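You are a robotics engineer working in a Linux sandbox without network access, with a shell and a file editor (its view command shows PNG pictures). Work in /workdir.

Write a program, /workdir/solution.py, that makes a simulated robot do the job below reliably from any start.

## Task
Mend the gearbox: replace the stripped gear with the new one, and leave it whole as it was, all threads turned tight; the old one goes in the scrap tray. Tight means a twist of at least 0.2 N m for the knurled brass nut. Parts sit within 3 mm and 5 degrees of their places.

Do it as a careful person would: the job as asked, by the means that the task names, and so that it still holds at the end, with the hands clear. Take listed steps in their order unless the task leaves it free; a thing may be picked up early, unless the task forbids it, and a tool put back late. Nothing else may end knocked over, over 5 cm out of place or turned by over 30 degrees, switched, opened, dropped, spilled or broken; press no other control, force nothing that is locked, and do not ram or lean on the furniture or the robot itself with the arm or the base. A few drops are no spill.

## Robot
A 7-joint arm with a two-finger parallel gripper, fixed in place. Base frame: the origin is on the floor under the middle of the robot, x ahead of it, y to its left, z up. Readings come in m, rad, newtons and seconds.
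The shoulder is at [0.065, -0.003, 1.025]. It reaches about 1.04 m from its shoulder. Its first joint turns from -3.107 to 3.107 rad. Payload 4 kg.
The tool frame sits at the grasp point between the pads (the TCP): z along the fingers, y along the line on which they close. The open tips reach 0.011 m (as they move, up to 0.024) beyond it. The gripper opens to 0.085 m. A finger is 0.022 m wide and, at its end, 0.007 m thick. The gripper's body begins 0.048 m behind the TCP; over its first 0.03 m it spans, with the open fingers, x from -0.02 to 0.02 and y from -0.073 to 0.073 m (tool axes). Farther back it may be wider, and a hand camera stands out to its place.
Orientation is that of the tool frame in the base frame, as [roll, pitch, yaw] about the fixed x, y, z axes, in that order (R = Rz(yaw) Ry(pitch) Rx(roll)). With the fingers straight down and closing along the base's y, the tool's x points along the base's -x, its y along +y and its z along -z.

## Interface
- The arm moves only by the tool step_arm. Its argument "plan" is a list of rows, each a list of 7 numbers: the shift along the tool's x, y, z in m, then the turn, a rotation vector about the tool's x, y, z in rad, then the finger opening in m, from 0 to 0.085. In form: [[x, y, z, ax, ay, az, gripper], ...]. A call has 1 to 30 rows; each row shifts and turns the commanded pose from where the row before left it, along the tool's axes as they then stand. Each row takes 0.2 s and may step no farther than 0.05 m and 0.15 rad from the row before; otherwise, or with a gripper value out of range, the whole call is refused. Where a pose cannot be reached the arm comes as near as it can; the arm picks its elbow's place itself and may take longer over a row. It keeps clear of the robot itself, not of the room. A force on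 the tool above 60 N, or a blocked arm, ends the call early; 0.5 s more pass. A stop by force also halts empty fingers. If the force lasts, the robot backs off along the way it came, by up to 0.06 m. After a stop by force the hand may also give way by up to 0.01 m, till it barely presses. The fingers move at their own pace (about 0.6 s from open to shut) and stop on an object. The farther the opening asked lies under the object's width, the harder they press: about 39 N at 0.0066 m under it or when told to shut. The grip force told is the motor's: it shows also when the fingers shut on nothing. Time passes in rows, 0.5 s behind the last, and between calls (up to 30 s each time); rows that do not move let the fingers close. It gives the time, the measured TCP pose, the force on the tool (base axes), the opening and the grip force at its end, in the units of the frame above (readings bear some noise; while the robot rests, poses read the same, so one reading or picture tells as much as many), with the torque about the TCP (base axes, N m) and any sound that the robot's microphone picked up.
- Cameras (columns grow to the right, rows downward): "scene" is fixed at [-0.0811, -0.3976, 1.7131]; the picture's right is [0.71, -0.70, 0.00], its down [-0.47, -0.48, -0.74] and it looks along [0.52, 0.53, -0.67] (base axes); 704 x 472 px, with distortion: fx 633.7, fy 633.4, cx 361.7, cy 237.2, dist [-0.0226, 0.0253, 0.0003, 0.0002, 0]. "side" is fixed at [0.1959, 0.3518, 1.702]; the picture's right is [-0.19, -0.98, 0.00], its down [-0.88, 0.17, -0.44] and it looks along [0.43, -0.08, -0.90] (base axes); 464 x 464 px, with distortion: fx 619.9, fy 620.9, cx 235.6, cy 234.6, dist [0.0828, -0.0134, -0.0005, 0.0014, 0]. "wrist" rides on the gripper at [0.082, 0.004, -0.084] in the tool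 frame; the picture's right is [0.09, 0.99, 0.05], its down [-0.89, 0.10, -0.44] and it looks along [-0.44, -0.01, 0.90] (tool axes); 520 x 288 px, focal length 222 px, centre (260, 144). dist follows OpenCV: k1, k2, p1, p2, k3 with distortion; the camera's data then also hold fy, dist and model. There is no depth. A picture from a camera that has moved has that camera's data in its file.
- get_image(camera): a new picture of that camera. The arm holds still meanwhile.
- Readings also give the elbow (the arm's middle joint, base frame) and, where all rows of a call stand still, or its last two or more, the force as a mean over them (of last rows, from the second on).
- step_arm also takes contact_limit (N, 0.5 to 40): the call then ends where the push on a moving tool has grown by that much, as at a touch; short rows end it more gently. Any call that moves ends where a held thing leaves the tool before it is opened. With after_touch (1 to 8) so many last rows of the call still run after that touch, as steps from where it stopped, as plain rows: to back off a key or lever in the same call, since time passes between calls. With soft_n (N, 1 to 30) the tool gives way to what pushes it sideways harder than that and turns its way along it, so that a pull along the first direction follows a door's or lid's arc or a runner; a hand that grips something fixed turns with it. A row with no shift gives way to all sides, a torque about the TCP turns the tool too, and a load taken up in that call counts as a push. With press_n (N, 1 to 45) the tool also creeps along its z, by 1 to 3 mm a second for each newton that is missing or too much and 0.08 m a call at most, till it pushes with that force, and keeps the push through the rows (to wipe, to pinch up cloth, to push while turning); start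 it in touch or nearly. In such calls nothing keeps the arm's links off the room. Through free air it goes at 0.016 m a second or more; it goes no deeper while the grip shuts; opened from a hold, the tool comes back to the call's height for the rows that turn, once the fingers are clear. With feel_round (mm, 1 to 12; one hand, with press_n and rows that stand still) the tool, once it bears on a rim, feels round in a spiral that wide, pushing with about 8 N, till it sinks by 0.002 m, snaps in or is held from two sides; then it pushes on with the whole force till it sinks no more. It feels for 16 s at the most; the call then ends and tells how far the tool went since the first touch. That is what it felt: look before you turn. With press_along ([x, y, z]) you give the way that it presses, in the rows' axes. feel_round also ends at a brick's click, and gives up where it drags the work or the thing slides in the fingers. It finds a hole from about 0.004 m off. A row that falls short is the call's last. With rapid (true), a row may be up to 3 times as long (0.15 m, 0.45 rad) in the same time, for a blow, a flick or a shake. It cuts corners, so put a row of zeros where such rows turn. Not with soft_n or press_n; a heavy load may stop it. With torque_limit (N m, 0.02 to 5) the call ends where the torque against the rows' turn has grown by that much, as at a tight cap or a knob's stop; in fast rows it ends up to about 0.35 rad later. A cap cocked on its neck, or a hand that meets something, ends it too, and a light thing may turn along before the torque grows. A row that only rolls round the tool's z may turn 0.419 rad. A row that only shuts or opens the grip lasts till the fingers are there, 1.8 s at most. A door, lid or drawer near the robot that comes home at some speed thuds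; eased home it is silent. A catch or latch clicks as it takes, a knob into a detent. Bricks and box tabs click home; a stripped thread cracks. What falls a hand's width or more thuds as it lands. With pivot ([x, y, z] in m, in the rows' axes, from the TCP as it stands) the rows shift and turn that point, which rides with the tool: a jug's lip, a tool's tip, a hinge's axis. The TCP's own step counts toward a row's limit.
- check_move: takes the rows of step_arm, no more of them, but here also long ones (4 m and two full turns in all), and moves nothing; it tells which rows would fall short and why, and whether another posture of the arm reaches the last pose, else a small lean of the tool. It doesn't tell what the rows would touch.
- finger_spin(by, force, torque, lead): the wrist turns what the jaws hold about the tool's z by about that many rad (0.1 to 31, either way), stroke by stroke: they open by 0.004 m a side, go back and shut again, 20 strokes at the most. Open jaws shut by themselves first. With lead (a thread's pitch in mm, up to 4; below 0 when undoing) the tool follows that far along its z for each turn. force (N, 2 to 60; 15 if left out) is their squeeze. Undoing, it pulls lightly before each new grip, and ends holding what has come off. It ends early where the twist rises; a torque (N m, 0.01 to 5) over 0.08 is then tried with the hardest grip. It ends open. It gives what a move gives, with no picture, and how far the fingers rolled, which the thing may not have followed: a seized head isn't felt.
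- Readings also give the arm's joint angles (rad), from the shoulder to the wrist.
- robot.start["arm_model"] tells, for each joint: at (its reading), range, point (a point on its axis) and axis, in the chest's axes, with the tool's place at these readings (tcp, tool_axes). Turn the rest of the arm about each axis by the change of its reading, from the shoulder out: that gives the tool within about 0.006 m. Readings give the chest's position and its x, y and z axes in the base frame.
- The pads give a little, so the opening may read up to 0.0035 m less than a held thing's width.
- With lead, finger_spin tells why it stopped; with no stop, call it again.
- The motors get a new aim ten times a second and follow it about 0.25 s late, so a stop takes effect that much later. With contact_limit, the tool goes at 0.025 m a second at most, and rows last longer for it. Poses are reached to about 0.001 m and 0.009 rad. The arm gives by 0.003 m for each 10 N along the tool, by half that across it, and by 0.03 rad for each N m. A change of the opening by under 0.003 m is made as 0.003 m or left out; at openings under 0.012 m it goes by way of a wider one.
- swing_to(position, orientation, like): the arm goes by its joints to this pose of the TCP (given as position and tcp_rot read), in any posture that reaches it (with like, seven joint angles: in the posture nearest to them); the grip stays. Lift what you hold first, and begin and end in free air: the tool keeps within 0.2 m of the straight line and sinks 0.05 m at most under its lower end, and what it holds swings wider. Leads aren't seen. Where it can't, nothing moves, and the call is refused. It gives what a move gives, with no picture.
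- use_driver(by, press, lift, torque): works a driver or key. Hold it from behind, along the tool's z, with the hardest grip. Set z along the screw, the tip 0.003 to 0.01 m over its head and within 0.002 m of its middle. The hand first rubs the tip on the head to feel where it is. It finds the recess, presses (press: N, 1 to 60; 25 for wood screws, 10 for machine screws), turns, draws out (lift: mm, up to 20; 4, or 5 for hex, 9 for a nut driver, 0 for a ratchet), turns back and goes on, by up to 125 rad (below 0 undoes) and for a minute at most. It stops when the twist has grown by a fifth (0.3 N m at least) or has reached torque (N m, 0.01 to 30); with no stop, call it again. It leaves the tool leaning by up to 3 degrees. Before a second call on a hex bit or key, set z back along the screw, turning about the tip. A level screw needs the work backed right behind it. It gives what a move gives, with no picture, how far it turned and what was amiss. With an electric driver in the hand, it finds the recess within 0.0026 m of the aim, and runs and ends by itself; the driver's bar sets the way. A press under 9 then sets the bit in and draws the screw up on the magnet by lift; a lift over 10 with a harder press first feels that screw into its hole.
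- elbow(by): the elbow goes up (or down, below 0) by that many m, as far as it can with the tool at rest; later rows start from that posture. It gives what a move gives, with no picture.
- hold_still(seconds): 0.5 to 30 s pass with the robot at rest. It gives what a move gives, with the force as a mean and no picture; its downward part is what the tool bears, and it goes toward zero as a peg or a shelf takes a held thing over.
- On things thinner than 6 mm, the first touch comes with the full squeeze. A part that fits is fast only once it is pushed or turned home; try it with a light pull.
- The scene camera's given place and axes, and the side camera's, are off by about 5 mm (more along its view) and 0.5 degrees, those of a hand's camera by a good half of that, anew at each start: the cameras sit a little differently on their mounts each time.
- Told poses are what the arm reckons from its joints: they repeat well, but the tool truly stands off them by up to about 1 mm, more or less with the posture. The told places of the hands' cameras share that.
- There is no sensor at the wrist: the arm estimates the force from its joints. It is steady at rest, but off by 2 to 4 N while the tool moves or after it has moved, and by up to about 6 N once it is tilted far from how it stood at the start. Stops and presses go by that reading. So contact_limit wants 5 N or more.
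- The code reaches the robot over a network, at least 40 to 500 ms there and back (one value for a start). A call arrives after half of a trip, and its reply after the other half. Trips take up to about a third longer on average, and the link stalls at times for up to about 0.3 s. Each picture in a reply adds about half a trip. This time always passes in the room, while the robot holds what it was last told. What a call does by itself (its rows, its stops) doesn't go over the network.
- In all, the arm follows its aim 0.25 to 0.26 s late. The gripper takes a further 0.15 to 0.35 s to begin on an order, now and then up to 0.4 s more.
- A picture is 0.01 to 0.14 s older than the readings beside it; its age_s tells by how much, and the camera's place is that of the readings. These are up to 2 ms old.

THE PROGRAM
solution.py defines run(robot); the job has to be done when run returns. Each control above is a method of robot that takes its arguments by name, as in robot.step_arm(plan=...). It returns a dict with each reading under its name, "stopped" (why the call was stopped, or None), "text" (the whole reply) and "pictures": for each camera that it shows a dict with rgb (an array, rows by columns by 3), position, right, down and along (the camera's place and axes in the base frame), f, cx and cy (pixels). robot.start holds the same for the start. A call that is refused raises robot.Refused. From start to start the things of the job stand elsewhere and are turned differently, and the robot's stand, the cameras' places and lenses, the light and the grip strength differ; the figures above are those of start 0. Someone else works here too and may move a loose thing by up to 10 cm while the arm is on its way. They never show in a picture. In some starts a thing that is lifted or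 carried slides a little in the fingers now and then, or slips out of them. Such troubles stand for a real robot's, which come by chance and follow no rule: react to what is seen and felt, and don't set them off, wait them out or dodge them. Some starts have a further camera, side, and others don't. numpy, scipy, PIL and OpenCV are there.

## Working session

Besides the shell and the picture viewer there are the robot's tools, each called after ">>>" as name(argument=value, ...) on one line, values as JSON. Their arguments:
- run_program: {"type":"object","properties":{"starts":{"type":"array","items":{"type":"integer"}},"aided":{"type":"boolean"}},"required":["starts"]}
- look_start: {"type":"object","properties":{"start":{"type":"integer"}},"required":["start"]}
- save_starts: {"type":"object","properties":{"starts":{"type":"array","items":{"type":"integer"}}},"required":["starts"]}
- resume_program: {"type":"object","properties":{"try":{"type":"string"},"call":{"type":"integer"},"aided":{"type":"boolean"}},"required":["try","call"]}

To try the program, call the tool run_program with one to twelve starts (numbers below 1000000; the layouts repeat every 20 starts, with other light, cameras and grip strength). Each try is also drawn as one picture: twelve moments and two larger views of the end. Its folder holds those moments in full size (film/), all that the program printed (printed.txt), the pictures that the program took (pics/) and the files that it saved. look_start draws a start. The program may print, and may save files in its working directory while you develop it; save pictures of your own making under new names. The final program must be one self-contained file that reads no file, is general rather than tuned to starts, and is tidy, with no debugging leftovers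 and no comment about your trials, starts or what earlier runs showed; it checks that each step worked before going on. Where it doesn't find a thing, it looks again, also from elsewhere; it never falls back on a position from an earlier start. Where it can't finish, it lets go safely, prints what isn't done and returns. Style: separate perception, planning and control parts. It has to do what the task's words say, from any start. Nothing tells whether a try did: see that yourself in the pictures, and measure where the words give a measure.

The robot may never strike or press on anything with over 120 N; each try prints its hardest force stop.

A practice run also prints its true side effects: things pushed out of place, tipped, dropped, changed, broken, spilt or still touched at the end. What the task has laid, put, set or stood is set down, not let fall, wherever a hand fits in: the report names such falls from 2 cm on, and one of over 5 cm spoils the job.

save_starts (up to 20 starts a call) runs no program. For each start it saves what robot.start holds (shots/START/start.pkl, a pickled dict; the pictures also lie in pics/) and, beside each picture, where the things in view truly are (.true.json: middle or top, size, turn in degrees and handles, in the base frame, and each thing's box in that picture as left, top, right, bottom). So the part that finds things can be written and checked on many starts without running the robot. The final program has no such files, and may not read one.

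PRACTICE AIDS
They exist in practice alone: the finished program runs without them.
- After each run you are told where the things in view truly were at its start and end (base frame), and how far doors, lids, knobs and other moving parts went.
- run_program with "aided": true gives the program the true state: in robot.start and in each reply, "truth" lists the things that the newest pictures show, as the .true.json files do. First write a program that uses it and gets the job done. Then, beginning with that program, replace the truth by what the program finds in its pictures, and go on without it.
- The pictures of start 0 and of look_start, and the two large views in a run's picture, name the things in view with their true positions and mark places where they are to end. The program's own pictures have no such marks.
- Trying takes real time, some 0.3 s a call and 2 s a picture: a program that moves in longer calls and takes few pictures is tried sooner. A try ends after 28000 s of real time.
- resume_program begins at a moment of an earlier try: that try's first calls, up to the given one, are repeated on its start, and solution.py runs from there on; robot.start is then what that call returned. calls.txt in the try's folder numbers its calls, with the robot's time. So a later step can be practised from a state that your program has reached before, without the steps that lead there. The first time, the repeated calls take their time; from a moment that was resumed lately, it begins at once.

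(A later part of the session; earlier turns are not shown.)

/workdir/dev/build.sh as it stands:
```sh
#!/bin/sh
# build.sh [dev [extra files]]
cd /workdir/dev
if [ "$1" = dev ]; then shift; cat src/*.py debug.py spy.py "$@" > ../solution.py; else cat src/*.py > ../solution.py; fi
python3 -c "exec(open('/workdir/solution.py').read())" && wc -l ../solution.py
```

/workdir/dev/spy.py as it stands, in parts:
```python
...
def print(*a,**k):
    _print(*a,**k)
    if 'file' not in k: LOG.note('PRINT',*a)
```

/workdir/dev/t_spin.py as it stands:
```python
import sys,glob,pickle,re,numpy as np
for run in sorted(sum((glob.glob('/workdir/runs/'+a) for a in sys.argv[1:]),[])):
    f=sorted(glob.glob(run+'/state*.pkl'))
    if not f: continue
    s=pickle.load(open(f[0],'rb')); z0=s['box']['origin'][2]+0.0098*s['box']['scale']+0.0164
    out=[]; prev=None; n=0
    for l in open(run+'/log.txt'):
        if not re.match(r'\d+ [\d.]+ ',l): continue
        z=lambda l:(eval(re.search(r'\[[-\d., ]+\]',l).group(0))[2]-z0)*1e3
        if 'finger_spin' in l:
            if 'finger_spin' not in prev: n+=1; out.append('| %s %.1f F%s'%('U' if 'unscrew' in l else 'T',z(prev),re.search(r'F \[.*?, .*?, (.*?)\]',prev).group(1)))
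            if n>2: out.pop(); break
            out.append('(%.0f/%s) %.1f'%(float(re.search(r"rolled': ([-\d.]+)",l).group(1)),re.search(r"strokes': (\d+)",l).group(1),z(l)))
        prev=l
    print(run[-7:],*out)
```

>>> run_program(starts=[5300,5301,5302,5303,5304,5305,5306,5307,5308,5309])

```text
start 5300: the program ran to its end; ended at 790 s after 283 calls; force stops 0; side effects: none; picture: runs/041_start5300/film.png
truly, at the start (base frame, m): output gear middle [0.556, 0.26, 0.78], turned -88.0 degrees; new gear middle [0.478, 0.107, 0.748], turned 82.0 degrees; bearing bridge middle [0.554, 0.311, 0.796], turned -88.0 degrees; knurled brass nut middle [0.554, 0.303, 0.81], turned 148.0 degrees; stripped gear middle [0.554, 0.303, 0.78], turned -88.0 degrees; scrap tray top [0.445, 0.222, 0.742], turned 143.0 degrees; square pillar middle [0.655, -0.036, 0.805], turned -129.0 degrees; red lamp middle [0.545, -0.027, 0.751], turned -45.0 degrees; knurled nut middle [0.509, -0.088, 0.746], turned -36.0 degrees; pillar stand middle [0.655, -0.036, 0.748], turned -129.0 degrees; crossbar middle [0.471, -0.276, 0.748], turned -100.0 degrees; gate foot middle [0.593, -0.298, 0.755], turned -89.0 degrees; scrap tray middle [0.445, 0.222, 0.749], turned 143.0 degrees; lap clock middle [0.716, -0.325, 0.764], turned -66.0 degrees; clock stand middle [0.716, -0.325, 0.746], turned -66.0 degrees; leaflet middle [0.878, -0.281, 0.872], turned -89.0 degrees
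truly, at the end (base frame, m): output gear middle [0.556, 0.26, 0.78], turned -89.0 degrees; new gear middle [0.555, 0.303, 0.78], turned 79.0 degrees; bearing bridge middle [0.554, 0.311, 0.796], turned -89.0 degrees; knurled brass nut middle [0.554, 0.303, 0.808], turned -87.0 degrees; stripped gear middle [0.445, 0.222, 0.752], turned -88.0 degrees; scrap tray top [0.445, 0.222, 0.742], turned 143.0 degrees; scrap tray middle [0.445, 0.222, 0.749], turned 143.0 degrees; red lamp middle [0.545, -0.027, 0.751], turned -45.0 degrees
Done: the gearbox is mended and the stripped gear lies in the tray.

start 5301: the program ran to its end; ended at 1191 s after 390 calls; force stops 0; side effects: none; picture: runs/041_start5301/film.png
truly, at the start (base frame, m): output gear middle [0.633, 0.218, 0.777], turned -93.0 degrees; new gear middle [0.628, 0.127, 0.744], turned -61.0 degrees; bearing bridge middle [0.636, 0.27, 0.793], turned -93.0 degrees; knurled brass nut middle [0.635, 0.263, 0.806], turned -93.0 degrees; stripped gear middle [0.635, 0.263, 0.777], turned -93.0 degrees; scrap tray top [0.616, -0.01, 0.738], turned -98.0 degrees; red lamp middle [0.589, -0.148, 0.746], turned -103.0 degrees; knurled nut middle [0.5, -0.104, 0.741], turned -63.0 degrees; crossbar middle [0.473, -0.336, 0.743], turned -101.0 degrees; gate foot middle [0.618, -0.303, 0.753], turned -116.0 degrees; square pillar middle [0.708, -0.097, 0.801], turned -116.0 degrees; lap clock middle [0.724, -0.318, 0.759], turned -125.0 degrees; scrap tray middle [0.616, -0.01, 0.745], turned -98.0 degrees; pillar stand middle [0.708, -0.097, 0.744], turned -116.0 degrees; clock stand middle [0.724, -0.318, 0.741], turned -125.0 degrees; black detector middle [0.535, -0.546, 0.746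], turned -75.0 degrees
truly, at the end (base frame, m): output gear middle [0.633, 0.218, 0.777], turned -96.0 degrees; new gear middle [0.635, 0.263, 0.777], turned -46.0 degrees; bearing bridge middle [0.636, 0.27, 0.793], turned -93.0 degrees; knurled brass nut middle [0.635, 0.263, 0.806], turned -92.0 degrees; stripped gear middle [0.615, -0.009, 0.748], turned -88.0 degrees; scrap tray top [0.616, -0.01, 0.738], turned -98.0 degrees; square pillar middle [0.708, -0.097, 0.801], turned -116.0 degrees; scrap tray middle [0.616, -0.01, 0.745], turned -98.0 degrees; knurled nut middle [0.5, -0.104, 0.741], turned -63.0 degrees; red lamp middle [0.589, -0.148, 0.746], turned -103.0 degrees; pillar stand middle [0.708, -0.097, 0.744], turned -116.0 degrees; gate foot middle [0.618, -0.303, 0.753], turned -116.0 degrees
Trying again: the nut did not come off in the fingers.
Trying again: the brass nut is not between the pads.
Trying again: the brass nut has to be gripped anew, squarely.
Trying again: the brass nut has to be gripped anew, squarely.
Done: the gearbox is mended and the stripped gear lies in the tray.

start 5302: the program ran to its end; ended at 888 s after 290 calls; force stops 0; side effects: none; picture: runs/041_start5302/film.png
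truly, at the start (base frame, m): output gear middle [0.525, 0.186, 0.787], turned -85.0 degrees; new gear middle [0.47, 0.064, 0.754], turned 40.0 degrees; bearing bridge middle [0.52, 0.237, 0.803], turned -85.0 degrees; knurled brass nut middle [0.521, 0.229, 0.815], turned -85.0 degrees; stripped gear middle [0.521, 0.229, 0.787], turned -85.0 degrees; scrap tray top [0.645, 0.102, 0.748], turned -113.0 degrees
truly, at the end (base frame, m): output gear middle [0.525, 0.186, 0.787], turned -85.0 degrees; new gear middle [0.521, 0.229, 0.787], turned 35.0 degrees; bearing bridge middle [0.52, 0.237, 0.803], turned -85.0 degrees; knurled brass nut middle [0.521, 0.229, 0.815], turned -41.0 degrees; stripped gear middle [0.645, 0.102, 0.758], turned -85.0 degrees; scrap tray top [0.645, 0.102, 0.748], turned -113.0 degrees; scrap tray middle [0.645, 0.102, 0.755], turned -113.0 degrees; red lamp middle [0.535, -0.092, 0.756], turned -134.0 degrees; square pillar middle [0.617, -0.169, 0.811], turned -84.0 degrees; leaflet middle [0.863, 0.154, 0.876], turned -80.0 degrees; pillar stand middle [0.617, -0.169, 0.754], turned -84.0 degrees; knurled nut middle [0.479, -0.195, 0.751], turned -32.0 degrees
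Done: the gearbox is mended and the stripped gear lies in the tray.

start 5303: the program ran to its end; ended at 849 s after 321 calls; force stops 0; side effects: none; picture: runs/041_start5303/film.png
truly, at the start (base frame, m): output gear middle [0.622, 0.335, 0.782], turned -85.0 degrees; new gear middle [0.664, 0.196, 0.751], turned 97.0 degrees; bearing bridge middle [0.618, 0.385, 0.798], turned -85.0 degrees; knurled brass nut middle [0.618, 0.378, 0.811], turned 26.0 degrees; stripped gear middle [0.618, 0.378, 0.782], turned -85.0 degrees; scrap tray top [0.534, 0.348, 0.744], turned -84.0 degrees; scrap tray middle [0.534, 0.348, 0.751], turned -84.0 degrees; knurled nut middle [0.493, -0.038, 0.748], turned -81.0 degrees; red lamp middle [0.576, -0.017, 0.754], turned -87.0 degrees; square pillar middle [0.758, 0.037, 0.808], turned -46.0 degrees
truly, at the end (base frame, m): output gear middle [0.622, 0.335, 0.782], turned -85.0 degrees; new gear middle [0.619, 0.378, 0.782], turned 35.0 degrees; bearing bridge middle [0.618, 0.385, 0.798], turned -85.0 degrees; knurled brass nut middle [0.618, 0.378, 0.81], turned -85.0 degrees; stripped gear middle [0.534, 0.348, 0.754], turned -85.0 degrees; scrap tray top [0.534, 0.348, 0.744], turned -84.0 degrees; scrap tray middle [0.534, 0.348, 0.751], turned -84.0 degrees
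Trying again: the new gear seems to have been moved.
Done: the gearbox is mended and the stripped gear lies in the tray.

start 5304: the program ran to its end; ended at 891 s after 310 calls; force stops 0; side effects: none; picture: runs/041_start5304/film.png
truly, at the start (base frame, m): output gear middle [0.648, 0.286, 0.776], turned -87.0 degrees; new gear middle [0.565, 0.056, 0.746], turned 67.0 degrees; bearing bridge middle [0.646, 0.334, 0.791], turned -87.0 degrees; knurled brass nut middle [0.646, 0.327, 0.803], turned 18.0 degrees; stripped gear middle [0.646, 0.327, 0.776], turned -87.0 degrees; scrap tray top [0.66, 0.162, 0.74], turned 168.0 degrees
truly, at the end (base frame, m): output gear middle [0.648, 0.286, 0.776], turned -87.0 degrees; new gear middle [0.646, 0.327, 0.776], turned 109.0 degrees; bearing bridge middle [0.646, 0.334, 0.791], turned -87.0 degrees; knurled brass nut middle [0.646, 0.327, 0.803], turned -157.0 degrees; stripped gear middle [0.662, 0.163, 0.75], turned -87.0 degrees; scrap tray top [0.66, 0.162, 0.74], turned 168.0 degrees; scrap tray middle [0.66, 0.162, 0.747], turned 168.0 degrees; square pillar middle [0.729, -0.082, 0.803], turned -124.0 degrees; knurled nut middle [0.51, -0.068, 0.743], turned -120.0 degrees; red lamp middle [0.632, -0.096, 0.749], turned -80.0 degrees; pillar stand middle [0.729, -0.082, 0.746], turned -124.0 degrees; leaflet middle [0.879, 0.371, 0.874], turned -86.0 degrees
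Trying again: the new gear seems to have been moved.
Done: the gearbox is mended and the stripped gear lies in the tray.

start 5305: the program ran to its end; ended at 776 s after 277 calls; force stops 0; side effects: none; picture: runs/041_start5305/film.png
truly, at the start (base frame, m): output gear middle [0.685, 0.081, 0.777], turned -93.0 degrees; new gear middle [0.568, 0.038, 0.746], turned 123.0 degrees; bearing bridge middle [0.688, 0.129, 0.792], turned -93.0 degrees; knurled brass nut middle [0.688, 0.122, 0.804], turned -93.0 degrees; stripped gear middle [0.688, 0.122, 0.777], turned -93.0 degrees; scrap tray top [0.749, -0.04, 0.74], turned 39.0 degrees; knurled nut middle [0.517, -0.229, 0.743], turned -108.0 degrees; red lamp middle [0.58, -0.24, 0.747], turned -110.0 degrees; scrap tray middle [0.749, -0.04, 0.747], turned 39.0 degrees; square pillar middle [0.768, -0.249, 0.803], turned -37.0 degrees
truly, at the end (base frame, m): output gear middle [0.685, 0.081, 0.777], turned -93.0 degrees; new gear middle [0.688, 0.122, 0.777], turned 117.0 degrees; bearing bridge middle [0.688, 0.13, 0.792], turned -93.0 degrees; knurled brass nut middle [0.688, 0.122, 0.804], turned -118.0 degrees; stripped gear middle [0.751, -0.04, 0.75], turned -93.0 degrees; scrap tray top [0.749, -0.04, 0.74], turned 39.0 degrees; scrap tray middle [0.749, -0.04, 0.747], turned 39.0 degrees; square pillar middle [0.768, -0.249, 0.803], turned -37.0 degrees; red lamp middle [0.58, -0.24, 0.747], turned -110.0 degrees; pillar stand middle [0.768, -0.249, 0.746], turned -37.0 degrees; knurled nut middle [0.517, -0.229, 0.743], turned -108.0 degrees; leaflet middle [0.977, 0.092, 0.862], turned -89.0 degrees
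Done: the gearbox is mended and the stripped gear lies in the tray.

start 5306: the program ran to its end; ended at 881 s after 321 calls; force stops 0; side effects: none; picture: runs/041_start5306/film.png
truly, at the start (base frame, m): output gear middle [0.675, 0.163, 0.778], turned -90.0 degrees; new gear middle [0.793, 0.134, 0.746], turned 161.0 degrees; bearing bridge middle [0.675, 0.213, 0.794], turned -90.0 degrees; knurled brass nut middle [0.675, 0.206, 0.806], turned -178.0 degrees; stripped gear middle [0.675, 0.206, 0.778], turned -90.0 degrees; scrap tray top [0.704, 0.0, 0.74], turned -59.0 degrees; knurled nut middle [0.571, -0.135, 0.743], turned -75.0 degrees; scrap tray middle [0.704, 0.0, 0.746], turned -59.0 degrees; red lamp middle [0.64, -0.12, 0.749], turned -40.0 degrees
truly, at the end (base frame, m): output gear middle [0.675, 0.163, 0.778], turned -90.0 degrees; new gear middle [0.675, 0.206, 0.778], turned 135.0 degrees; bearing bridge middle [0.675, 0.213, 0.794], turned -90.0 degrees; knurled brass nut middle [0.675, 0.206, 0.806], turned -117.0 degrees; stripped gear middle [0.705, 0.003, 0.75], turned -90.0 degrees; scrap tray top [0.704, 0.0, 0.74], turned -59.0 degrees; scrap tray middle [0.704, 0.0, 0.746], turned -59.0 degrees; red lamp middle [0.64, -0.12, 0.749], turned -40.0 degrees; square pillar middle [0.797, -0.163, 0.803], turned -54.0 degrees; knurled nut middle [0.571, -0.135, 0.743], turned -75.0 degrees; pillar stand middle [0.797, -0.163, 0.746], turned -54.0 degrees
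Trying again: the new gear has to be gripped anew, squarely.
Done: the gearbox is mended and the stripped gear lies in the tray.

start 5307: the program ran to its end; ended at 822 s after 287 calls; force stops 0; side effects: none; picture: runs/041_start5307/film.png
truly, at the start (base frame, m): output gear middle [0.545, 0.275, 0.787], turned -86.0 degrees; new gear middle [0.464, 0.086, 0.756], turned 159.0 degrees; bearing bridge middle [0.542, 0.325, 0.803], turned -86.0 degrees; knurled brass nut middle [0.542, 0.317, 0.815], turned -86.0 degrees; stripped gear middle [0.542, 0.317, 0.787], turned -86.0 degrees; scrap tray top [0.58, 0.096, 0.75], turned -46.0 degrees; scrap tray middle [0.58, 0.096, 0.756], turned -46.0 degrees
truly, at the end (base frame, m): output gear middle [0.545, 0.275, 0.787], turned -86.0 degrees; new gear middle [0.542, 0.317, 0.787], turned 157.0 degrees; bearing bridge middle [0.541, 0.325, 0.803], turned -86.0 degrees; knurled brass nut middle [0.542, 0.317, 0.815], turned -172.0 degrees; stripped gear middle [0.581, 0.098, 0.76], turned -86.0 degrees; scrap tray top [0.58, 0.096, 0.75], turned -46.0 degrees; square pillar middle [0.645, -0.026, 0.813], turned -71.0 degrees; scrap tray middle [0.58, 0.096, 0.756], turned -46.0 degrees; red lamp middle [0.531, -0.038, 0.758], turned -78.0 degrees; knurled nut middle [0.43, -0.074, 0.753], turned -124.0 degrees; pillar stand middle [0.645, -0.026, 0.756], turned -71.0 degrees
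Done: the gearbox is mended and the stripped gear lies in the tray.

start 5308: the program ran to its end; ended at 748 s after 294 calls; force stops 0; side effects: none; picture: runs/041_start5308/film.png
truly, at the start (base frame, m): output gear middle [0.673, 0.167, 0.788], turned -92.0 degrees; new gear middle [0.602, -0.045, 0.757], turned 176.0 degrees; bearing bridge middle [0.675, 0.216, 0.803], turned -92.0 degrees; knurled brass nut middle [0.675, 0.209, 0.815], turned -92.0 degrees; stripped gear middle [0.675, 0.209, 0.788], turned -92.0 degrees; scrap tray top [0.7, 0.008, 0.751], turned -93.0 degrees; knurled nut middle [0.53, -0.131, 0.754], turned -85.0 degrees; red lamp middle [0.623, -0.135, 0.759], turned -46.0 degrees; scrap tray middle [0.7, 0.008, 0.758], turned -93.0 degrees
truly, at the end (base frame, m): output gear middle [0.673, 0.167, 0.788], turned -91.0 degrees; new gear middle [0.674, 0.209, 0.788], turned 130.0 degrees; bearing bridge middle [0.675, 0.217, 0.803], turned -92.0 degrees; knurled brass nut middle [0.675, 0.209, 0.815], turned 81.0 degrees; stripped gear middle [0.699, 0.008, 0.761], turned -91.0 degrees; scrap tray top [0.7, 0.008, 0.751], turned -93.0 degrees; scrap tray middle [0.7, 0.008, 0.758], turned -93.0 degrees; square pillar middle [0.766, -0.13, 0.814], turned -137.0 degrees; red lamp middle [0.623, -0.135, 0.759], turned -46.0 degrees; knurled nut middle [0.53, -0.131, 0.754], turned -85.0 degrees; pillar stand middle [0.766, -0.13, 0.757], turned -137.0 degrees; leaflet middle [1.001, 0.07, 0.883], turned -86.0 degrees
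Trying again: the fingers can't get down round the brass nut.
Done: the gearbox is mended and the stripped gear lies in the tray.

start 5309: the program ran to its end; ended at 780 s after 315 calls; force stops 0; side effects: none; picture: runs/041_start5309/film.png
truly, at the start (base frame, m): output gear middle [0.581, 0.136, 0.784], turned -95.0 degrees; new gear middle [0.516, 0.103, 0.752], turned 109.0 degrees; bearing bridge middle [0.586, 0.186, 0.8], turned -95.0 degrees; knurled brass nut middle [0.585, 0.179, 0.813], turned -94.0 degrees; stripped gear middle [0.585, 0.179, 0.784], turned -95.0 degrees; scrap tray top [0.712, -0.067, 0.746], turned -106.0 degrees; red lamp middle [0.514, -0.158, 0.753], turned -141.0 degrees; square pillar middle [0.644, -0.158, 0.809], turned -120.0 degrees; knurled nut middle [0.466, -0.233, 0.749], turned -70.0 degrees; pillar stand middle [0.644, -0.158, 0.752], turned -120.0 degrees; scrap tray middle [0.712, -0.067, 0.753], turned -106.0 degrees
truly, at the end (base frame, m): output gear middle [0.581, 0.136, 0.784], turned -95.0 degrees; new gear middle [0.585, 0.179, 0.784], turned 160.0 degrees; bearing bridge middle [0.586, 0.186, 0.8], turned -95.0 degrees; knurled brass nut middle [0.585, 0.179, 0.812], turned -177.0 degrees; stripped gear middle [0.71, -0.064, 0.756], turned -95.0 degrees; scrap tray top [0.712, -0.067, 0.746], turned -106.0 degrees; square pillar middle [0.644, -0.158, 0.809], turned -120.0 degrees; scrap tray middle [0.712, -0.067, 0.753], turned -106.0 degrees; pillar stand middle [0.644, -0.158, 0.752], turned -120.0 degrees; red lamp middle [0.514, -0.158, 0.753], turned -141.0 degrees; leaflet middle [0.925, 0.045, 0.876], turned -98.0 degrees; knurled nut middle [0.466,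 -0.233, 0.749], turned -70.0 degrees; lap clock middle [0.696, -0.36, 0.765], turned -93.0 degrees; clock stand middle [0.696, -0.36, 0.749], turned -93.0 degrees; gate foot middle [0.547, -0.384, 0.76], turned -87.0 degrees
Trying again: the new gear has slid in the fingers.
Done: the gearbox is mended and the stripped gear lies in the tray.
```

```bash
cd /workdir && grep -n "finger_spin" runs/041_start5301/calls.txt | cut -d: -f2 | awk '{printf "%s@%s ",$1,$2}'; echo; grep "finger_spin" runs/041_start5308/calls.txt | awk '{printf "%s@%s ",$1,$2}'; dev/build.sh dev
```

```text
69@158.5 71@201.7 73@244.8 75@287.7 77@331.3 79@374.5 81@426.8 83@474.5 99@528.4 345@949.7 347@983.6 349@1017.1 351@1050.6 353@1084.1 355@1117.8 357@1144.3 
80@167.3 82@207.1 84@246.8 86@286.6 88@327.1 90@349.9 258@576.3 260@609.1 262@642.4 264@675.5 266@714.6 1940 ../solution.py
```

>>> run_program(starts=[5301,5308], aided=true)

```text
start 5301: the program ran to its end; ended at 937 s after 307 calls; force stops 0; side effects: none; picture: runs/042_start5301/film.png
truly, at the start (base frame, m): output gear middle [0.633, 0.218, 0.777], turned -93.0 degrees; new gear middle [0.628, 0.127, 0.744], turned -61.0 degrees; bearing bridge middle [0.636, 0.27, 0.793], turned -93.0 degrees; knurled brass nut middle [0.635, 0.263, 0.806], turned -93.0 degrees; stripped gear middle [0.635, 0.263, 0.777], turned -93.0 degrees; scrap tray top [0.616, -0.01, 0.738], turned -98.0 degrees; red lamp middle [0.589, -0.148, 0.746], turned -103.0 degrees; knurled nut middle [0.5, -0.104, 0.741], turned -63.0 degrees; crossbar middle [0.473, -0.336, 0.743], turned -101.0 degrees; gate foot middle [0.618, -0.303, 0.753], turned -116.0 degrees; square pillar middle [0.708, -0.097, 0.801], turned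 -116.0 degrees; lap clock middle [0.724, -0.318, 0.759], turned -125.0 degrees; scrap tray middle [0.616, -0.01, 0.745], turned -98.0 degrees; pillar stand middle [0.708, -0.097, 0.744], turned -116.0 degrees; clock stand middle [0.724, -0.318, 0.741], turned -125.0 degrees; black detector middle [0.535, -0.546, 0.746], turned -75.0 degrees
truly, at the end (base frame, m): output gear middle [0.633, 0.218, 0.777], turned -91.0 degrees; new gear middle [0.635, 0.262, 0.777], turned -65.0 degrees; bearing bridge middle [0.636, 0.27, 0.793], turned -93.0 degrees; knurled brass nut middle [0.635, 0.263, 0.806], turned -89.0 degrees; stripped gear middle [0.615, -0.009, 0.748], turned -93.0 degrees; scrap tray top [0.616, -0.01, 0.738], turned -98.0 degrees; square pillar middle [0.708, -0.097, 0.801], turned -116.0 degrees; scrap tray middle [0.616, -0.01, 0.745], turned -98.0 degrees; knurled nut middle [0.5, -0.104, 0.741], turned -63.0 degrees; red lamp middle [0.589, -0.148, 0.746], turned -103.0 degrees; pillar stand middle [0.708, -0.097, 0.744], turned -116.0 degrees; gate foot middle [0.618, -0.303, 0.753], turned -116.0 degrees
Done: the gearbox is mended and the stripped gear lies in the tray.
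real 503 cpu 19

start 5308: the program ran to its end; ended at 727 s after 286 calls; force stops 0; side effects: none; picture: runs/042_start5308/film.png
truly, at the start (base frame, m): output gear middle [0.673, 0.167, 0.788], turned -92.0 degrees; new gear middle [0.602, -0.045, 0.757], turned 176.0 degrees; bearing bridge middle [0.675, 0.216, 0.803], turned -92.0 degrees; knurled brass nut middle [0.675, 0.209, 0.815], turned -92.0 degrees; stripped gear middle [0.675, 0.209, 0.788], turned -92.0 degrees; scrap tray top [0.7, 0.008, 0.751], turned -93.0 degrees; knurled nut middle [0.53, -0.131, 0.754], turned -85.0 degrees; red lamp middle [0.623, -0.135, 0.759], turned -46.0 degrees; scrap tray middle [0.7, 0.008, 0.758], turned -93.0 degrees
truly, at the end (base frame, m): output gear middle [0.673, 0.167, 0.788], turned -92.0 degrees; new gear middle [0.674, 0.209, 0.788], turned 161.0 degrees; bearing bridge middle [0.675, 0.216, 0.803], turned -92.0 degrees; knurled brass nut middle [0.675, 0.209, 0.815], turned -99.0 degrees; stripped gear middle [0.7, 0.007, 0.761], turned -92.0 degrees; scrap tray top [0.7, 0.008, 0.751], turned -93.0 degrees; scrap tray middle [0.7, 0.008, 0.758], turned -93.0 degrees; square pillar middle [0.766, -0.13, 0.814], turned -137.0 degrees; red lamp middle [0.623, -0.135, 0.759], turned -46.0 degrees; knurled nut middle [0.53, -0.131, 0.754], turned -85.0 degrees; pillar stand middle [0.766, -0.13, 0.757], turned -137.0 degrees; leaflet middle [1.001, 0.07, 0.883], turned -86.0 degrees
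Done: the gearbox is mended and the stripped gear lies in the tray.
real 398 cpu 35
```

```bash
cd /workdir && dev/build.sh; grep -B1 "finger_spin _spin<unscrew" runs/042_start5301/log.txt | sed "s/{'by[^}]*}//; s/('q'.*//; s/ _spin<unscrew//" | cut -c1-170; echo; grep -m1 -B3 -A1 "feel_to<reach_for" runs/042_start5308/log.txt | sed "s/{'by[^}]*}//; s/('q'.*//" | cut -c1-200; sed -n '62,80p' runs/041_start5308/calls.txt | tr '\n' ';'; python3 dev/t_spin.py '042*'
```

```text
1870 ../solution.py
68 115.4  feel_to<reach_for {'contact_limit': 6} [0.6351, 0.2626, 0.8246] [3.142, 0.0, 1.524] F [0.1, 0.6, -1.0] M 0.02 w 0.0396 0.1   
69 157.6 finger_spin  [0.6355, 0.2625, 0.8265] [-3.14, 0.003, 1.527] F [1.9, 1.0, -0.7] M -0.09 w 0.0383 0.0 {'fingers rolled': -6.283, 'strokes': 4}  
70 158.6   [0.6355, 0.2628, 0.8255] [-3.14, 0.003, 1.527] F [1.7, 1.4, -0.3] M 0.0 w 0.0383 0.0   
71 200.7 finger_spin  [0.6354, 0.263, 0.8273] [-3.141, 0.005, 1.525] F [0.1, 0.4, 0.0] M -0.11 w 0.0383 0.1 {'fingers rolled': -6.283, 'strokes': 4}  
72 201.7   [0.6354, 0.2629, 0.8261] [-3.141, 0.005, 1.525] F [0.3, -0.2, 0.2] M -0.1 w 0.0383 0.0   
73 243.9 finger_spin  [0.6354, 0.2629, 0.8275] [-3.14, 0.009, 1.529] F [-0.5, 1.0, -0.5] M -0.13 w 0.0383 0.0 {'fingers rolled': -6.283, 'strokes': 4}  
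74 244.9   [0.6352, 0.2628, 0.8271] [3.138, 0.002, 1.529] F [0.0, 1.5, -1.7] M -0.04 w 0.0383 0.0   
75 286.8 finger_spin  [0.6352, 0.2624, 0.8295] [3.136, 0.003, 1.525] F [0.0, 0.4, -1.6] M 0.03 w 0.0383 0.0 {'fingers rolled': -6.283, 'strokes': 4}  
76 287.9   [0.6354, 0.2625, 0.8282] [-3.14, -0.002, 1.525] F [0.5, 0.7, -1.4] M 0.06 w 0.0383 0.1   
77 330.7 finger_spin  [0.6355, 0.2632, 0.8293] [-3.138, 0.007, 1.526] F [-0.1, 1.9, 0.2] M -0.05 w 0.0383 0.1 {'fingers rolled': -6.283, 'strokes': 4}  
78 331.9   [0.6352, 0.263, 0.8291] [3.14, 0.0, 1.526] F [-0.1, 1.8, 0.2] M -0.09 w 0.0383 0.1   
79 374.1 finger_spin  [0.6352, 0.2628, 0.8311] [3.136, 0.005, 1.525] F [0.7, 0.6, 0.4] M 0.01 w 0.0383 0.2 {'fingers rolled': -6.283, 'strokes': 4}  
80 375.2   [0.6355, 0.2627, 0.83] [-3.138, 0.0, 1.526] F [1.7, 0.1, 0.6] M 0.05 w 0.0383 0.1   
81 400.8 finger_spin  [0.6346, 0.2625, 0.8355] [3.141, -0.002, -2.664] F [0.1, 0.8, -1.5] M 0.04 w 0.0257 51.5 {'fingers rolled': -5.236, 'strokes': 3} it has come off it

64 103.8 swing_to swing<cross  [0.6836, 0.1149, 0.9622] [-3.14, 0.0, 0.743] F [-0.1, 0.5, -0.1] M -0.02 w 0.0374 0.1   
65 106.4  cross<travel  [0.6756, 0.2077, 0.8594] [-3.142, -0.002, 1.53] F [0.1, 0.5, -0.1] M -0.08 w 0.0374 0.1   
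66 108.3 swing_to swing<cross  [0.6751, 0.208, 0.8594] [-3.142, -0.002, 1.53] F [-0.9, 0.5, 3.2] M -0.08 w 0.0374 0.0   
67 110.7  feel_to<reach_for {'contact_limit': 6} [0.6758, 0.2087, 0.8334] [-3.142, -0.002, 1.53] F [0.5, -0.9, 2.0] M 0.1 w 0.0374 0.1   
68 149.8 finger_spin _spin<unscrew  [0.6752, 0.2085, 0.8344] [-3.138, 0.009, 1.529] F [-0.8, 0.5, 1.1] M 0.08 w 0.036 0.0 {'fingers rolled': -6.283, 'strokes': 4}  
62 100.2 s step_arm;63 102.0 s step_arm;64 103.1 s swing_to;65 104.9 s step_arm;66 106.2 s swing_to;67 107.9 s step_arm;68 108.8 s step_arm;69 110.1 s step_arm;70 111.1 s step_arm;71 112.0 s swing_to;72 112.0 s get_image;73 113.3 s step_arm;74 114.1 s swing_to;75 114.2 s get_image;76 116.0 s step_arm;77 117.5 s step_arm;78 118.6 s swing_to;79 121.0 s step_arm;80 167.3 s finger_spin;art5301 | U -0.3 F-1.0 (-6/4) 1.6 | U 0.6 F-0.3 (-6/4) 2.4
art5308 | U -0.7 F2.0 (-6/4) 0.3 | U 0.4 F1.8 (-6/4) 1.6
```

```bash
cd /workdir && cat > solution.py <<'EOF'
def run(robot):
    o=robot.start
    print({k:o[k] for k in ('position','tcp_rot','wrist_force','moment','gripper_width','stopped','fingers rolled','strokes') if k in o})
    print([t for t in robot.get_image(camera='wrist')['truth'] if t['name']=='knurled brass nut'])
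EOF
```

```text
(no output)
```

>>> resume_program(try="041_start5301", call=81, aided=true)

```text
start 5301: the program ran to its end; ended at 427 s after 1 calls; force stops 0; side effects: the hand isn't clear of gd bridge; picture: runs/043_start5301/film.png
truly, at the start (base frame, m): output gear middle [0.633, 0.218, 0.777], turned -93.0 degrees; new gear middle [0.628, 0.127, 0.744], turned -61.0 degrees; bearing bridge middle [0.636, 0.27, 0.793], turned -93.0 degrees; knurled brass nut middle [0.635, 0.263, 0.806], turned -93.0 degrees; stripped gear middle [0.635, 0.263, 0.777], turned -93.0 degrees; scrap tray top [0.616, -0.01, 0.738], turned -98.0 degrees; red lamp middle [0.589, -0.148, 0.746], turned -103.0 degrees; knurled nut middle [0.5, -0.104, 0.741], turned -63.0 degrees; crossbar middle [0.473, -0.336, 0.743], turned -101.0 degrees; gate foot middle [0.618, -0.303, 0.753], turned -116.0 degrees; square pillar middle [0.708, -0.097, 0.801], turned -116.0 degrees; lap clock middle [0.724, -0.318, 0.759], turned -125.0 degrees; scrap tray middle [0.616, -0.01, 0.745], turned -98.0 degrees; pillar stand middle [0.708, -0.097, 0.744], turned -116.0 degrees; clock stand middle [0.724, -0.318, 0.741], turned -125.0 degrees; black detector middle [0.535, -0.546, 0.746], turned -75.0 degrees
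truly, at the end (base frame, m): output gear middle [0.633, 0.218, 0.777], turned -93.0 degrees; new gear middle [0.628, 0.127, 0.744], turned -61.0 degrees; bearing bridge middle [0.636, 0.27, 0.793], turned -93.0 degrees; knurled brass nut middle [0.635, 0.263, 0.812], turned -151.0 degrees; stripped gear middle [0.635, 0.263, 0.777], turned -93.0 degrees; scrap tray top [0.616, -0.01, 0.738], turned -98.0 degrees; leaflet middle [0.843, 0.34, 0.87], turned -92.0 degrees; scrap tray middle [0.616, -0.01, 0.745], turned -98.0 degrees; square pillar middle [0.708, -0.097, 0.801], turned -116.0 degrees; pillar stand middle [0.708, -0.097, 0.744], turned -116.0 degrees; knurled nut middle [0.5, -0.104, 0.741], turned -63.0 degrees; red lamp middle [0.589, -0.148, 0.746], turned -103.0 degrees
{'position': [0.6354, 0.2624, 0.8301], 'tcp_rot': [3.138, 0.005, 1.496], 'wrist_force': [0.4, 0.6, -1.8], 'moment': [0.12, 0.05, 0.11], 'gripper_width': 0.0383, 'stopped': None, 'fingers rolled': -6.283, 'strokes': 5}
[{'name': 'knurled brass nut', 'centre': [0.635, 0.263, 0.812], 'size': [0.026, 0.026, 0.015], 'yaw': -151.0, 'tilt': 0, 'foot_top_z': [0.805, 0.82]}]
```

>>> resume_program(try="041_start5301", call=83, aided=true)

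```text
start 5301: the program ran to its end; ended at 475 s after 1 calls; force stops 0; side effects: the hand isn't clear of gd bridge; picture: runs/044_start5301/film.png
truly, at the start (base frame, m): output gear middle [0.633, 0.218, 0.777], turned -93.0 degrees; new gear middle [0.628, 0.127, 0.744], turned -61.0 degrees; bearing bridge middle [0.636, 0.27, 0.793], turned -93.0 degrees; knurled brass nut middle [0.635, 0.263, 0.806], turned -93.0 degrees; stripped gear middle [0.635, 0.263, 0.777], turned -93.0 degrees; scrap tray top [0.616, -0.01, 0.738], turned -98.0 degrees; red lamp middle [0.589, -0.148, 0.746], turned -103.0 degrees; knurled nut middle [0.5, -0.104, 0.741], turned -63.0 degrees; crossbar middle [0.473, -0.336, 0.743], turned -101.0 degrees; gate foot middle [0.618, -0.303, 0.753], turned -116.0 degrees; square pillar middle [0.708, -0.097, 0.801], turned -116.0 degrees; lap clock middle [0.724, -0.318, 0.759], turned -125.0 degrees; scrap tray middle [0.616, -0.01, 0.745], turned -98.0 degrees; pillar stand middle [0.708, -0.097, 0.744], turned -116.0 degrees; clock stand middle [0.724, -0.318, 0.741], turned -125.0 degrees; black detector middle [0.535, -0.546, 0.746], turned -75.0 degrees
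truly, at the end (base frame, m): output gear middle [0.633, 0.218, 0.777], turned -93.0 degrees; new gear middle [0.628, 0.127, 0.744], turned -61.0 degrees; bearing bridge middle [0.636, 0.27, 0.793], turned -93.0 degrees; knurled brass nut middle [0.635, 0.263, 0.812], turned -154.0 degrees; stripped gear middle [0.635, 0.263, 0.777], turned -93.0 degrees; scrap tray top [0.616, -0.01, 0.738], turned -98.0 degrees; leaflet middle [0.843, 0.34, 0.87], turned -92.0 degrees; scrap tray middle [0.616, -0.01, 0.745], turned -98.0 degrees; square pillar middle [0.708, -0.097, 0.801], turned -116.0 degrees; pillar stand middle [0.708, -0.097, 0.744], turned -116.0 degrees; knurled nut middle [0.5, -0.104, 0.741], turned -63.0 degrees; red lamp middle [0.589, -0.148, 0.746], turned -103.0 degrees
{'position': [0.6355, 0.263, 0.8291], 'tcp_rot': [3.137, 0.002, 1.011], 'wrist_force': [-0.9, 0.3, -1.0], 'moment': [0.12, -0.16, -0.14], 'gripper_width': 0.0383, 'stopped': 'it turns too hard, or the strokes slip, at about 0.61 N m', 'fingers rolled': -2.321, 'strokes': 6}
[{'name': 'knurled brass nut', 'centre': [0.635, 0.263, 0.812], 'size': [0.026, 0.026, 0.015], 'yaw': -154.0, 'tilt': 0, 'foot_top_z': [0.805, 0.82]}]
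```

```bash
cd /workdir && dev/build.sh && cmp solution.py dev/solution_037.py && echo same
```

```text
1870 ../solution.py
same
```

>>> run_program(starts=[5310,5311,5312,5313,5314,5315,5316,5317,5318,5319])

```text
start 5310: the program ran to its end; ended at 745 s after 278 calls; force stops 0; side effects: none; picture: runs/045_start5310/film.png
truly, at the start (base frame, m): output gear middle [0.526, 0.217, 0.772], turned -93.0 degrees; new gear middle [0.407, 0.239, 0.741], turned 83.0 degrees; bearing bridge middle [0.528, 0.265, 0.787], turned -93.0 degrees; knurled brass nut middle [0.528, 0.258, 0.8], turned 169.0 degrees; stripped gear middle [0.528, 0.258, 0.772], turned -93.0 degrees; scrap tray top [0.556, 0.07, 0.735], turned -107.0 degrees
truly, at the end (base frame, m): output gear middle [0.526, 0.217, 0.772], turned -93.0 degrees; new gear middle [0.528, 0.258, 0.772], turned 87.0 degrees; bearing bridge middle [0.528, 0.265, 0.787], turned -92.0 degrees; knurled brass nut middle [0.528, 0.258, 0.799], turned -161.0 degrees; stripped gear middle [0.556, 0.07, 0.745], turned -93.0 degrees; scrap tray top [0.556, 0.07, 0.735], turned -107.0 degrees; square pillar middle [0.563, -0.085, 0.798], turned -104.0 degrees; scrap tray middle [0.556, 0.07, 0.742], turned -107.0 degrees; red lamp middle [0.445, -0.107, 0.744], turned -105.0 degrees; pillar stand middle [0.563, -0.085, 0.741], turned -104.0 degrees; knurled nut middle [0.353, -0.11, 0.739], turned -131.0 degrees; leaflet middle [0.852, 0.132, 0.873], turned -101.0 degrees
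Done: the gearbox is mended and the stripped gear lies in the tray.

start 5311: the program ran to its end; ended at 738 s after 293 calls; force stops 0; side effects: none; picture: runs/045_start5311/film.png
truly, at the start (base frame, m): output gear middle [0.496, 0.149, 0.782], turned -84.0 degrees; new gear middle [0.395, 0.03, 0.751], turned 160.0 degrees; bearing bridge middle [0.491, 0.199, 0.798], turned -84.0 degrees; knurled brass nut middle [0.492, 0.191, 0.811], turned 71.0 degrees; stripped gear middle [0.492, 0.191, 0.782], turned -84.0 degrees; scrap tray top [0.564, 0.009, 0.744], turned -164.0 degrees; scrap tray middle [0.564, 0.009, 0.751], turned -164.0 degrees; leaflet middle [0.81, 0.143, 0.877], turned -72.0 degrees
truly, at the end (base frame, m): output gear middle [0.496, 0.149, 0.782], turned -84.0 degrees; new gear middle [0.492, 0.192, 0.782], turned 157.0 degrees; bearing bridge middle [0.491, 0.199, 0.798], turned -84.0 degrees; knurled brass nut middle [0.492, 0.191, 0.81], turned -147.0 degrees; stripped gear middle [0.564, 0.01, 0.754], turned -84.0 degrees; scrap tray top [0.564, 0.009, 0.744], turned -164.0 degrees; square pillar middle [0.542, -0.173, 0.807], turned -62.0 degrees; scrap tray middle [0.564, 0.009, 0.751], turned -164.0 degrees; pillar stand middle [0.542, -0.173, 0.75], turned -62.0 degrees; red lamp middle [0.49, -0.227, 0.753], turned -59.0 degrees; knurled nut middle [0.39, -0.204, 0.748], turned -138.0 degrees; leaflet middle [0.81, 0.143, 0.877], turned -72.0 degrees
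Trying again: the bearing bridge seems to have been moved.
Done: the gearbox is mended and the stripped gear lies in the tray.

start 5312: the program ran to its end; ended at 790 s after 302 calls; force stops 0; side effects: none; picture: runs/045_start5312/film.png
truly, at the start (base frame, m): output gear middle [0.606, 0.21, 0.79], turned -84.0 degrees; new gear middle [0.519, 0.098, 0.759], turned 8.0 degrees; bearing bridge middle [0.601, 0.258, 0.805], turned -84.0 degrees; knurled brass nut middle [0.602, 0.251, 0.817], turned -84.0 degrees; stripped gear middle [0.602, 0.251, 0.79], turned -84.0 degrees; scrap tray top [0.738, 0.032, 0.753], turned -98.0 degrees
truly, at the end (base frame, m): output gear middle [0.606, 0.21, 0.79], turned -84.0 degrees; new gear middle [0.602, 0.251, 0.79], turned 6.0 degrees; bearing bridge middle [0.601, 0.259, 0.805], turned -85.0 degrees; knurled brass nut middle [0.602, 0.251, 0.817], turned -97.0 degrees; stripped gear middle [0.737, 0.034, 0.763], turned -55.0 degrees; scrap tray top [0.738, 0.032, 0.753], turned -98.0 degrees; square pillar middle [0.746, -0.143, 0.816], turned -135.0 degrees; scrap tray middle [0.738, 0.032, 0.76], turned -98.0 degrees; red lamp middle [0.576, -0.099, 0.761], turned -79.0 degrees; pillar stand middle [0.746, -0.143, 0.759], turned -135.0 degrees; knurled nut middle [0.479, -0.132, 0.757], turned -46.0 degrees; leaflet middle [0.939, 0.202, 0.889], turned -90.0 degrees; lap clock middle [0.815, -0.272, 0.773], turned -102.0 degrees; gate foot middle [0.699, -0.307, 0.768], turned -73.0 degrees; clock stand middle [0.815, -0.272, 0.756], turned -102.0 degrees
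Done: the gearbox is mended and the stripped gear lies in the tray.

start 5313: the program ran to its end; ended at 919 s after 313 calls; force stops 0; side effects: none; picture: runs/045_start5313/film.png
truly, at the start (base frame, m): output gear middle [0.573, 0.177, 0.788], turned -85.0 degrees; new gear middle [0.465, -0.067, 0.758], turned -119.0 degrees; bearing bridge middle [0.569, 0.225, 0.804], turned -85.0 degrees; knurled brass nut middle [0.57, 0.218, 0.815], turned -85.0 degrees; stripped gear middle [0.57, 0.218, 0.788], turned -85.0 degrees; scrap tray top [0.618, 0.024, 0.752], turned -18.0 degrees; scrap tray middle [0.618, 0.024, 0.758], turned -18.0 degrees; square pillar middle [0.663, -0.111, 0.815], turned -111.0 degrees; knurled nut middle [0.514, -0.126, 0.755], turned -83.0 degrees; pillar stand middle [0.663, -0.111, 0.758], turned -111.0 degrees; red lamp middle [0.583, -0.218, 0.759], turned -129.0 degrees; leaflet middle [0.846, 0.127, 0.872], turned -91.0 degrees
truly, at the end (base frame, m): output gear middle [0.573, 0.177, 0.788], turned -70.0 degrees; new gear middle [0.57, 0.218, 0.788], turned -55.0 degrees; bearing bridge middle [0.569, 0.225, 0.804], turned -85.0 degrees; knurled brass nut middle [0.57, 0.218, 0.815], turned -76.0 degrees; stripped gear middle [0.616, 0.022, 0.761], turned -85.0 degrees; scrap tray top [0.619, 0.024, 0.752], turned -18.0 degrees; square pillar middle [0.663, -0.111, 0.815], turned -111.0 degrees; scrap tray middle [0.619, 0.024, 0.758], turned -18.0 degrees; knurled nut middle [0.514, -0.126, 0.755], turned -83.0 degrees; pillar stand middle [0.663, -0.111, 0.758], turned -111.0 degrees; red lamp middle [0.583, -0.218, 0.759], turned -129.0 degrees; leaflet middle [0.846, 0.127, 0.872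], turned -91.0 degrees
Trying again: the new gear seems to have been moved.
Done: the gearbox is mended and the stripped gear lies in the tray.

start 5314: the program ran to its end; ended at 910 s after 376 calls; force stops 0; side effects: none; picture: runs/045_start5314/film.png
truly, at the start (base frame, m): output gear middle [0.597, 0.06, 0.776], turned -94.0 degrees; new gear middle [0.437, -0.044, 0.745], turned 50.0 degrees; bearing bridge middle [0.601, 0.109, 0.792], turned -94.0 degrees; knurled brass nut middle [0.6, 0.102, 0.805], turned -125.0 degrees; stripped gear middle [0.6, 0.102, 0.776], turned -94.0 degrees; scrap tray top [0.672, -0.075, 0.739], turned 75.0 degrees; square pillar middle [0.655, -0.252, 0.802], turned -54.0 degrees; red lamp middle [0.573, -0.245, 0.747], turned -99.0 degrees; scrap tray middle [0.672, -0.075, 0.745], turned 75.0 degrees; pillar stand middle [0.655, -0.252, 0.745], turned -54.0 degrees; knurled nut middle [0.463, -0.326, 0.742], turned -78.0 degrees
truly, at the end (base frame, m): output gear middle [0.597, 0.06, 0.776], turned -105.0 degrees; new gear middle [0.6, 0.102, 0.776], turned 53.0 degrees; bearing bridge middle [0.601, 0.109, 0.792], turned -94.0 degrees; knurled brass nut middle [0.6, 0.102, 0.803], turned -103.0 degrees; stripped gear middle [0.673, -0.074, 0.749], turned -88.0 degrees; scrap tray top [0.672, -0.075, 0.739], turned 75.0 degrees; square pillar middle [0.655, -0.252, 0.802], turned -54.0 degrees; scrap tray middle [0.672, -0.075, 0.745], turned 75.0 degrees; red lamp middle [0.573, -0.245, 0.747], turned -99.0 degrees; pillar stand middle [0.655, -0.252, 0.745], turned -54.0 degrees; leaflet middle [0.941, -0.004, 0.867], turned -91.0 degrees; knurled nut middle [0.463, -0.326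, 0.742], turned -78.0 degrees
Trying again: the bearing bridge has slid in the fingers.
Trying again: the bearing bridge is not between the pads.
Trying again: the bearing bridge is not between the pads.
Trying again: the bearing bridge has to be gripped anew, squarely.
Done: the gearbox is mended and the stripped gear lies in the tray.

start 5315: the program ran to its end; ended at 823 s after 308 calls; force stops 0; side effects: none; picture: runs/045_start5315/film.png
truly, at the start (base frame, m): output gear middle [0.656, 0.095, 0.776], turned -92.0 degrees; new gear middle [0.529, 0.043, 0.746], turned 38.0 degrees; bearing bridge middle [0.658, 0.143, 0.791], turned -92.0 degrees; knurled brass nut middle [0.658, 0.135, 0.804], turned 9.0 degrees; stripped gear middle [0.658, 0.135, 0.776], turned -92.0 degrees; scrap tray top [0.594, -0.078, 0.74], turned -30.0 degrees; knurled nut middle [0.493, -0.237, 0.744], turned -77.0 degrees; scrap tray middle [0.594, -0.078, 0.746], turned -30.0 degrees; red lamp middle [0.601, -0.282, 0.747], turned -46.0 degrees; square pillar middle [0.744, -0.223, 0.803], turned -118.0 degrees; pillar stand middle [0.744, -0.223, 0.746], turned -118.0 degrees
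truly, at the end (base frame, m): output gear middle [0.656, 0.095, 0.776], turned -92.0 degrees; new gear middle [0.658, 0.135, 0.776], turned 43.0 degrees; bearing bridge middle [0.658, 0.143, 0.791], turned -92.0 degrees; knurled brass nut middle [0.658, 0.135, 0.803], turned 129.0 degrees; stripped gear middle [0.596, -0.078, 0.75], turned -92.0 degrees; scrap tray top [0.594, -0.078, 0.74], turned -30.0 degrees; scrap tray middle [0.594, -0.078, 0.746], turned -30.0 degrees; knurled nut middle [0.493, -0.237, 0.744], turned -77.0 degrees; square pillar middle [0.744, -0.223, 0.803], turned -118.0 degrees; red lamp middle [0.601, -0.282, 0.747], turned -46.0 degrees; pillar stand middle [0.744, -0.223, 0.746], turned -118.0 degrees
Trying again: the bearing bridge has slid in the fingers.
Done: the gearbox is mended and the stripped gear lies in the tray.

start 5316: the program ran to its end; ended at 795 s after 275 calls; force stops 0; side effects: none; picture: runs/045_start5316/film.png
truly, at the start (base frame, m): output gear middle [0.552, 0.331, 0.792], turned -84.0 degrees; new gear middle [0.468, 0.231, 0.76], turned -71.0 degrees; bearing bridge middle [0.546, 0.382, 0.808], turned -84.0 degrees; knurled brass nut middle [0.547, 0.374, 0.82], turned -84.0 degrees; stripped gear middle [0.547, 0.374, 0.792], turned -84.0 degrees; scrap tray top [0.668, 0.257, 0.753], turned -63.0 degrees
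truly, at the end (base frame, m): output gear middle [0.552, 0.331, 0.792], turned -84.0 degrees; new gear middle [0.547, 0.375, 0.792], turned -68.0 degrees; bearing bridge middle [0.547, 0.382, 0.808], turned -84.0 degrees; knurled brass nut middle [0.547, 0.374, 0.82], turned -82.0 degrees; stripped gear middle [0.668, 0.258, 0.763], turned -84.0 degrees; scrap tray top [0.668, 0.257, 0.753], turned -63.0 degrees; scrap tray middle [0.668, 0.257, 0.76], turned -63.0 degrees; square pillar middle [0.689, 0.002, 0.816], turned -124.0 degrees; red lamp middle [0.598, 0.017, 0.761], turned -100.0 degrees; pillar stand middle [0.689, 0.002, 0.759], turned -124.0 degrees; leaflet middle [0.858, 0.457, 0.888], turned -81.0 degrees; knurled nut middle [0.467, -0.035, 0.757], turned -135.0 degrees
Done: the gearbox is mended and the stripped gear lies in the tray.

start 5317: the program ran to its end; ended at 811 s after 291 calls; force stops 0; side effects: none; picture: runs/045_start5317/film.png
truly, at the start (base frame, m): output gear middle [0.526, 0.226, 0.779], turned -87.0 degrees; new gear middle [0.488, 0.086, 0.746], turned -47.0 degrees; bearing bridge middle [0.523, 0.277, 0.795], turned -87.0 degrees; knurled brass nut middle [0.524, 0.269, 0.807], turned 47.0 degrees; stripped gear middle [0.524, 0.269, 0.779], turned -87.0 degrees; scrap tray top [0.425, 0.233, 0.74], turned 26.0 degrees; leaflet middle [0.699, 0.164, 0.862], turned -93.0 degrees; scrap tray middle [0.425, 0.233, 0.747], turned 26.0 degrees; red lamp middle [0.504, -0.052, 0.749], turned -58.0 degrees; square pillar middle [0.566, -0.127, 0.803], turned -108.0 degrees; knurled nut middle [0.481, -0.106, 0.744], turned -36.0 degrees
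truly, at the end (base frame, m): output gear middle [0.526, 0.226, 0.779], turned -87.0 degrees; new gear middle [0.524, 0.269, 0.779], turned -42.0 degrees; bearing bridge middle [0.524, 0.277, 0.795], turned -87.0 degrees; knurled brass nut middle [0.524, 0.269, 0.807], turned -138.0 degrees; stripped gear middle [0.426, 0.235, 0.75], turned -87.0 degrees; scrap tray top [0.425, 0.233, 0.74], turned 26.0 degrees; scrap tray middle [0.425, 0.233, 0.747], turned 26.0 degrees; leaflet middle [0.699, 0.164, 0.862], turned -93.0 degrees; red lamp middle [0.504, -0.052, 0.749], turned -58.0 degrees
Done: the gearbox is mended and the stripped gear lies in the tray.

start 5318: the program ran to its end; ended at 999 s after 298 calls; force stops 0; side effects: none; picture: runs/045_start5318/film.png
truly, at the start (base frame, m): output gear middle [0.507, 0.295, 0.773], turned -87.0 degrees; new gear middle [0.396, 0.361, 0.742], turned 75.0 degrees; bearing bridge middle [0.504, 0.344, 0.788], turned -87.0 degrees; knurled brass nut middle [0.505, 0.337, 0.8], turned 69.0 degrees; stripped gear middle [0.505, 0.337, 0.773], turned -87.0 degrees; scrap tray top [0.472, 0.049, 0.736], turned 163.0 degrees; scrap tray middle [0.472, 0.049, 0.742], turned 163.0 degrees; square pillar middle [0.601, -0.066, 0.799], turned -90.0 degrees; knurled nut middle [0.401, -0.043, 0.739], turned -132.0 degrees; red lamp middle [0.501, -0.072, 0.743], turned -80.0 degrees; pillar stand middle [0.601, -0.066, 0.742], turned -90.0 degrees
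truly, at the end (base frame, m): output gear middle [0.507, 0.295, 0.773], turned -86.0 degrees; new gear middle [0.504, 0.337, 0.773], turned 77.0 degrees; bearing bridge middle [0.504, 0.344, 0.788], turned -87.0 degrees; knurled brass nut middle [0.505, 0.337, 0.8], turned -9.0 degrees; stripped gear middle [0.47, 0.047, 0.746], turned -87.0 degrees; scrap tray top [0.472, 0.049, 0.736], turned 163.0 degrees; knurled nut middle [0.401, -0.043, 0.739], turned -132.0 degrees; scrap tray middle [0.472, 0.049, 0.742], turned 163.0 degrees; red lamp middle [0.501, -0.072, 0.743], turned -80.0 degrees; square pillar middle [0.601, -0.066, 0.799], turned -90.0 degrees; pillar stand middle [0.601, -0.066, 0.742], turned -90.0 degrees; crossbar middle [0.435, -0.221, 0.741], turned -86.0 degrees
Trying again: the brass nut is not between the pads.
Done: the gearbox is mended and the stripped gear lies in the tray.

start 5319: the program ran to its end; ended at 935 s after 313 calls; force stops 0; side effects: none; picture: runs/045_start5319/film.png
truly, at the start (base frame, m): output gear middle [0.618, 0.107, 0.779], turned -90.0 degrees; new gear middle [0.53, 0.218, 0.747], turned -133.0 degrees; bearing bridge middle [0.618, 0.157, 0.795], turned -90.0 degrees; knurled brass nut middle [0.618, 0.149, 0.806], turned -90.0 degrees; stripped gear middle [0.618, 0.149, 0.779], turned -90.0 degrees; scrap tray top [0.729, 0.048, 0.741], turned 122.0 degrees; knurled nut middle [0.538, -0.167, 0.744], turned -39.0 degrees; red lamp middle [0.537, -0.265, 0.748], turned -108.0 degrees; square pillar middle [0.703, -0.202, 0.804], turned -41.0 degrees; pillar stand middle [0.703, -0.202, 0.747], turned -41.0 degrees
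truly, at the end (base frame, m): output gear middle [0.618, 0.106, 0.779], turned -91.0 degrees; new gear middle [0.618, 0.149, 0.779], turned -136.0 degrees; bearing bridge middle [0.618, 0.156, 0.795], turned -89.0 degrees; knurled brass nut middle [0.618, 0.149, 0.807], turned -118.0 degrees; stripped gear middle [0.729, 0.049, 0.751], turned -90.0 degrees; scrap tray top [0.729, 0.048, 0.741], turned 122.0 degrees; scrap tray middle [0.729, 0.048, 0.747], turned 122.0 degrees; square pillar middle [0.703, -0.202, 0.804], turned -41.0 degrees; leaflet middle [0.93, 0.173, 0.868], turned -90.0 degrees; knurled nut middle [0.538, -0.167, 0.744], turned -39.0 degrees; pillar stand middle [0.703, -0.202, 0.747], turned -41.0 degrees
Trying again: the bearing bridge seems to have been moved.
Done: the gearbox is mended and the stripped gear lies in the tray.
```

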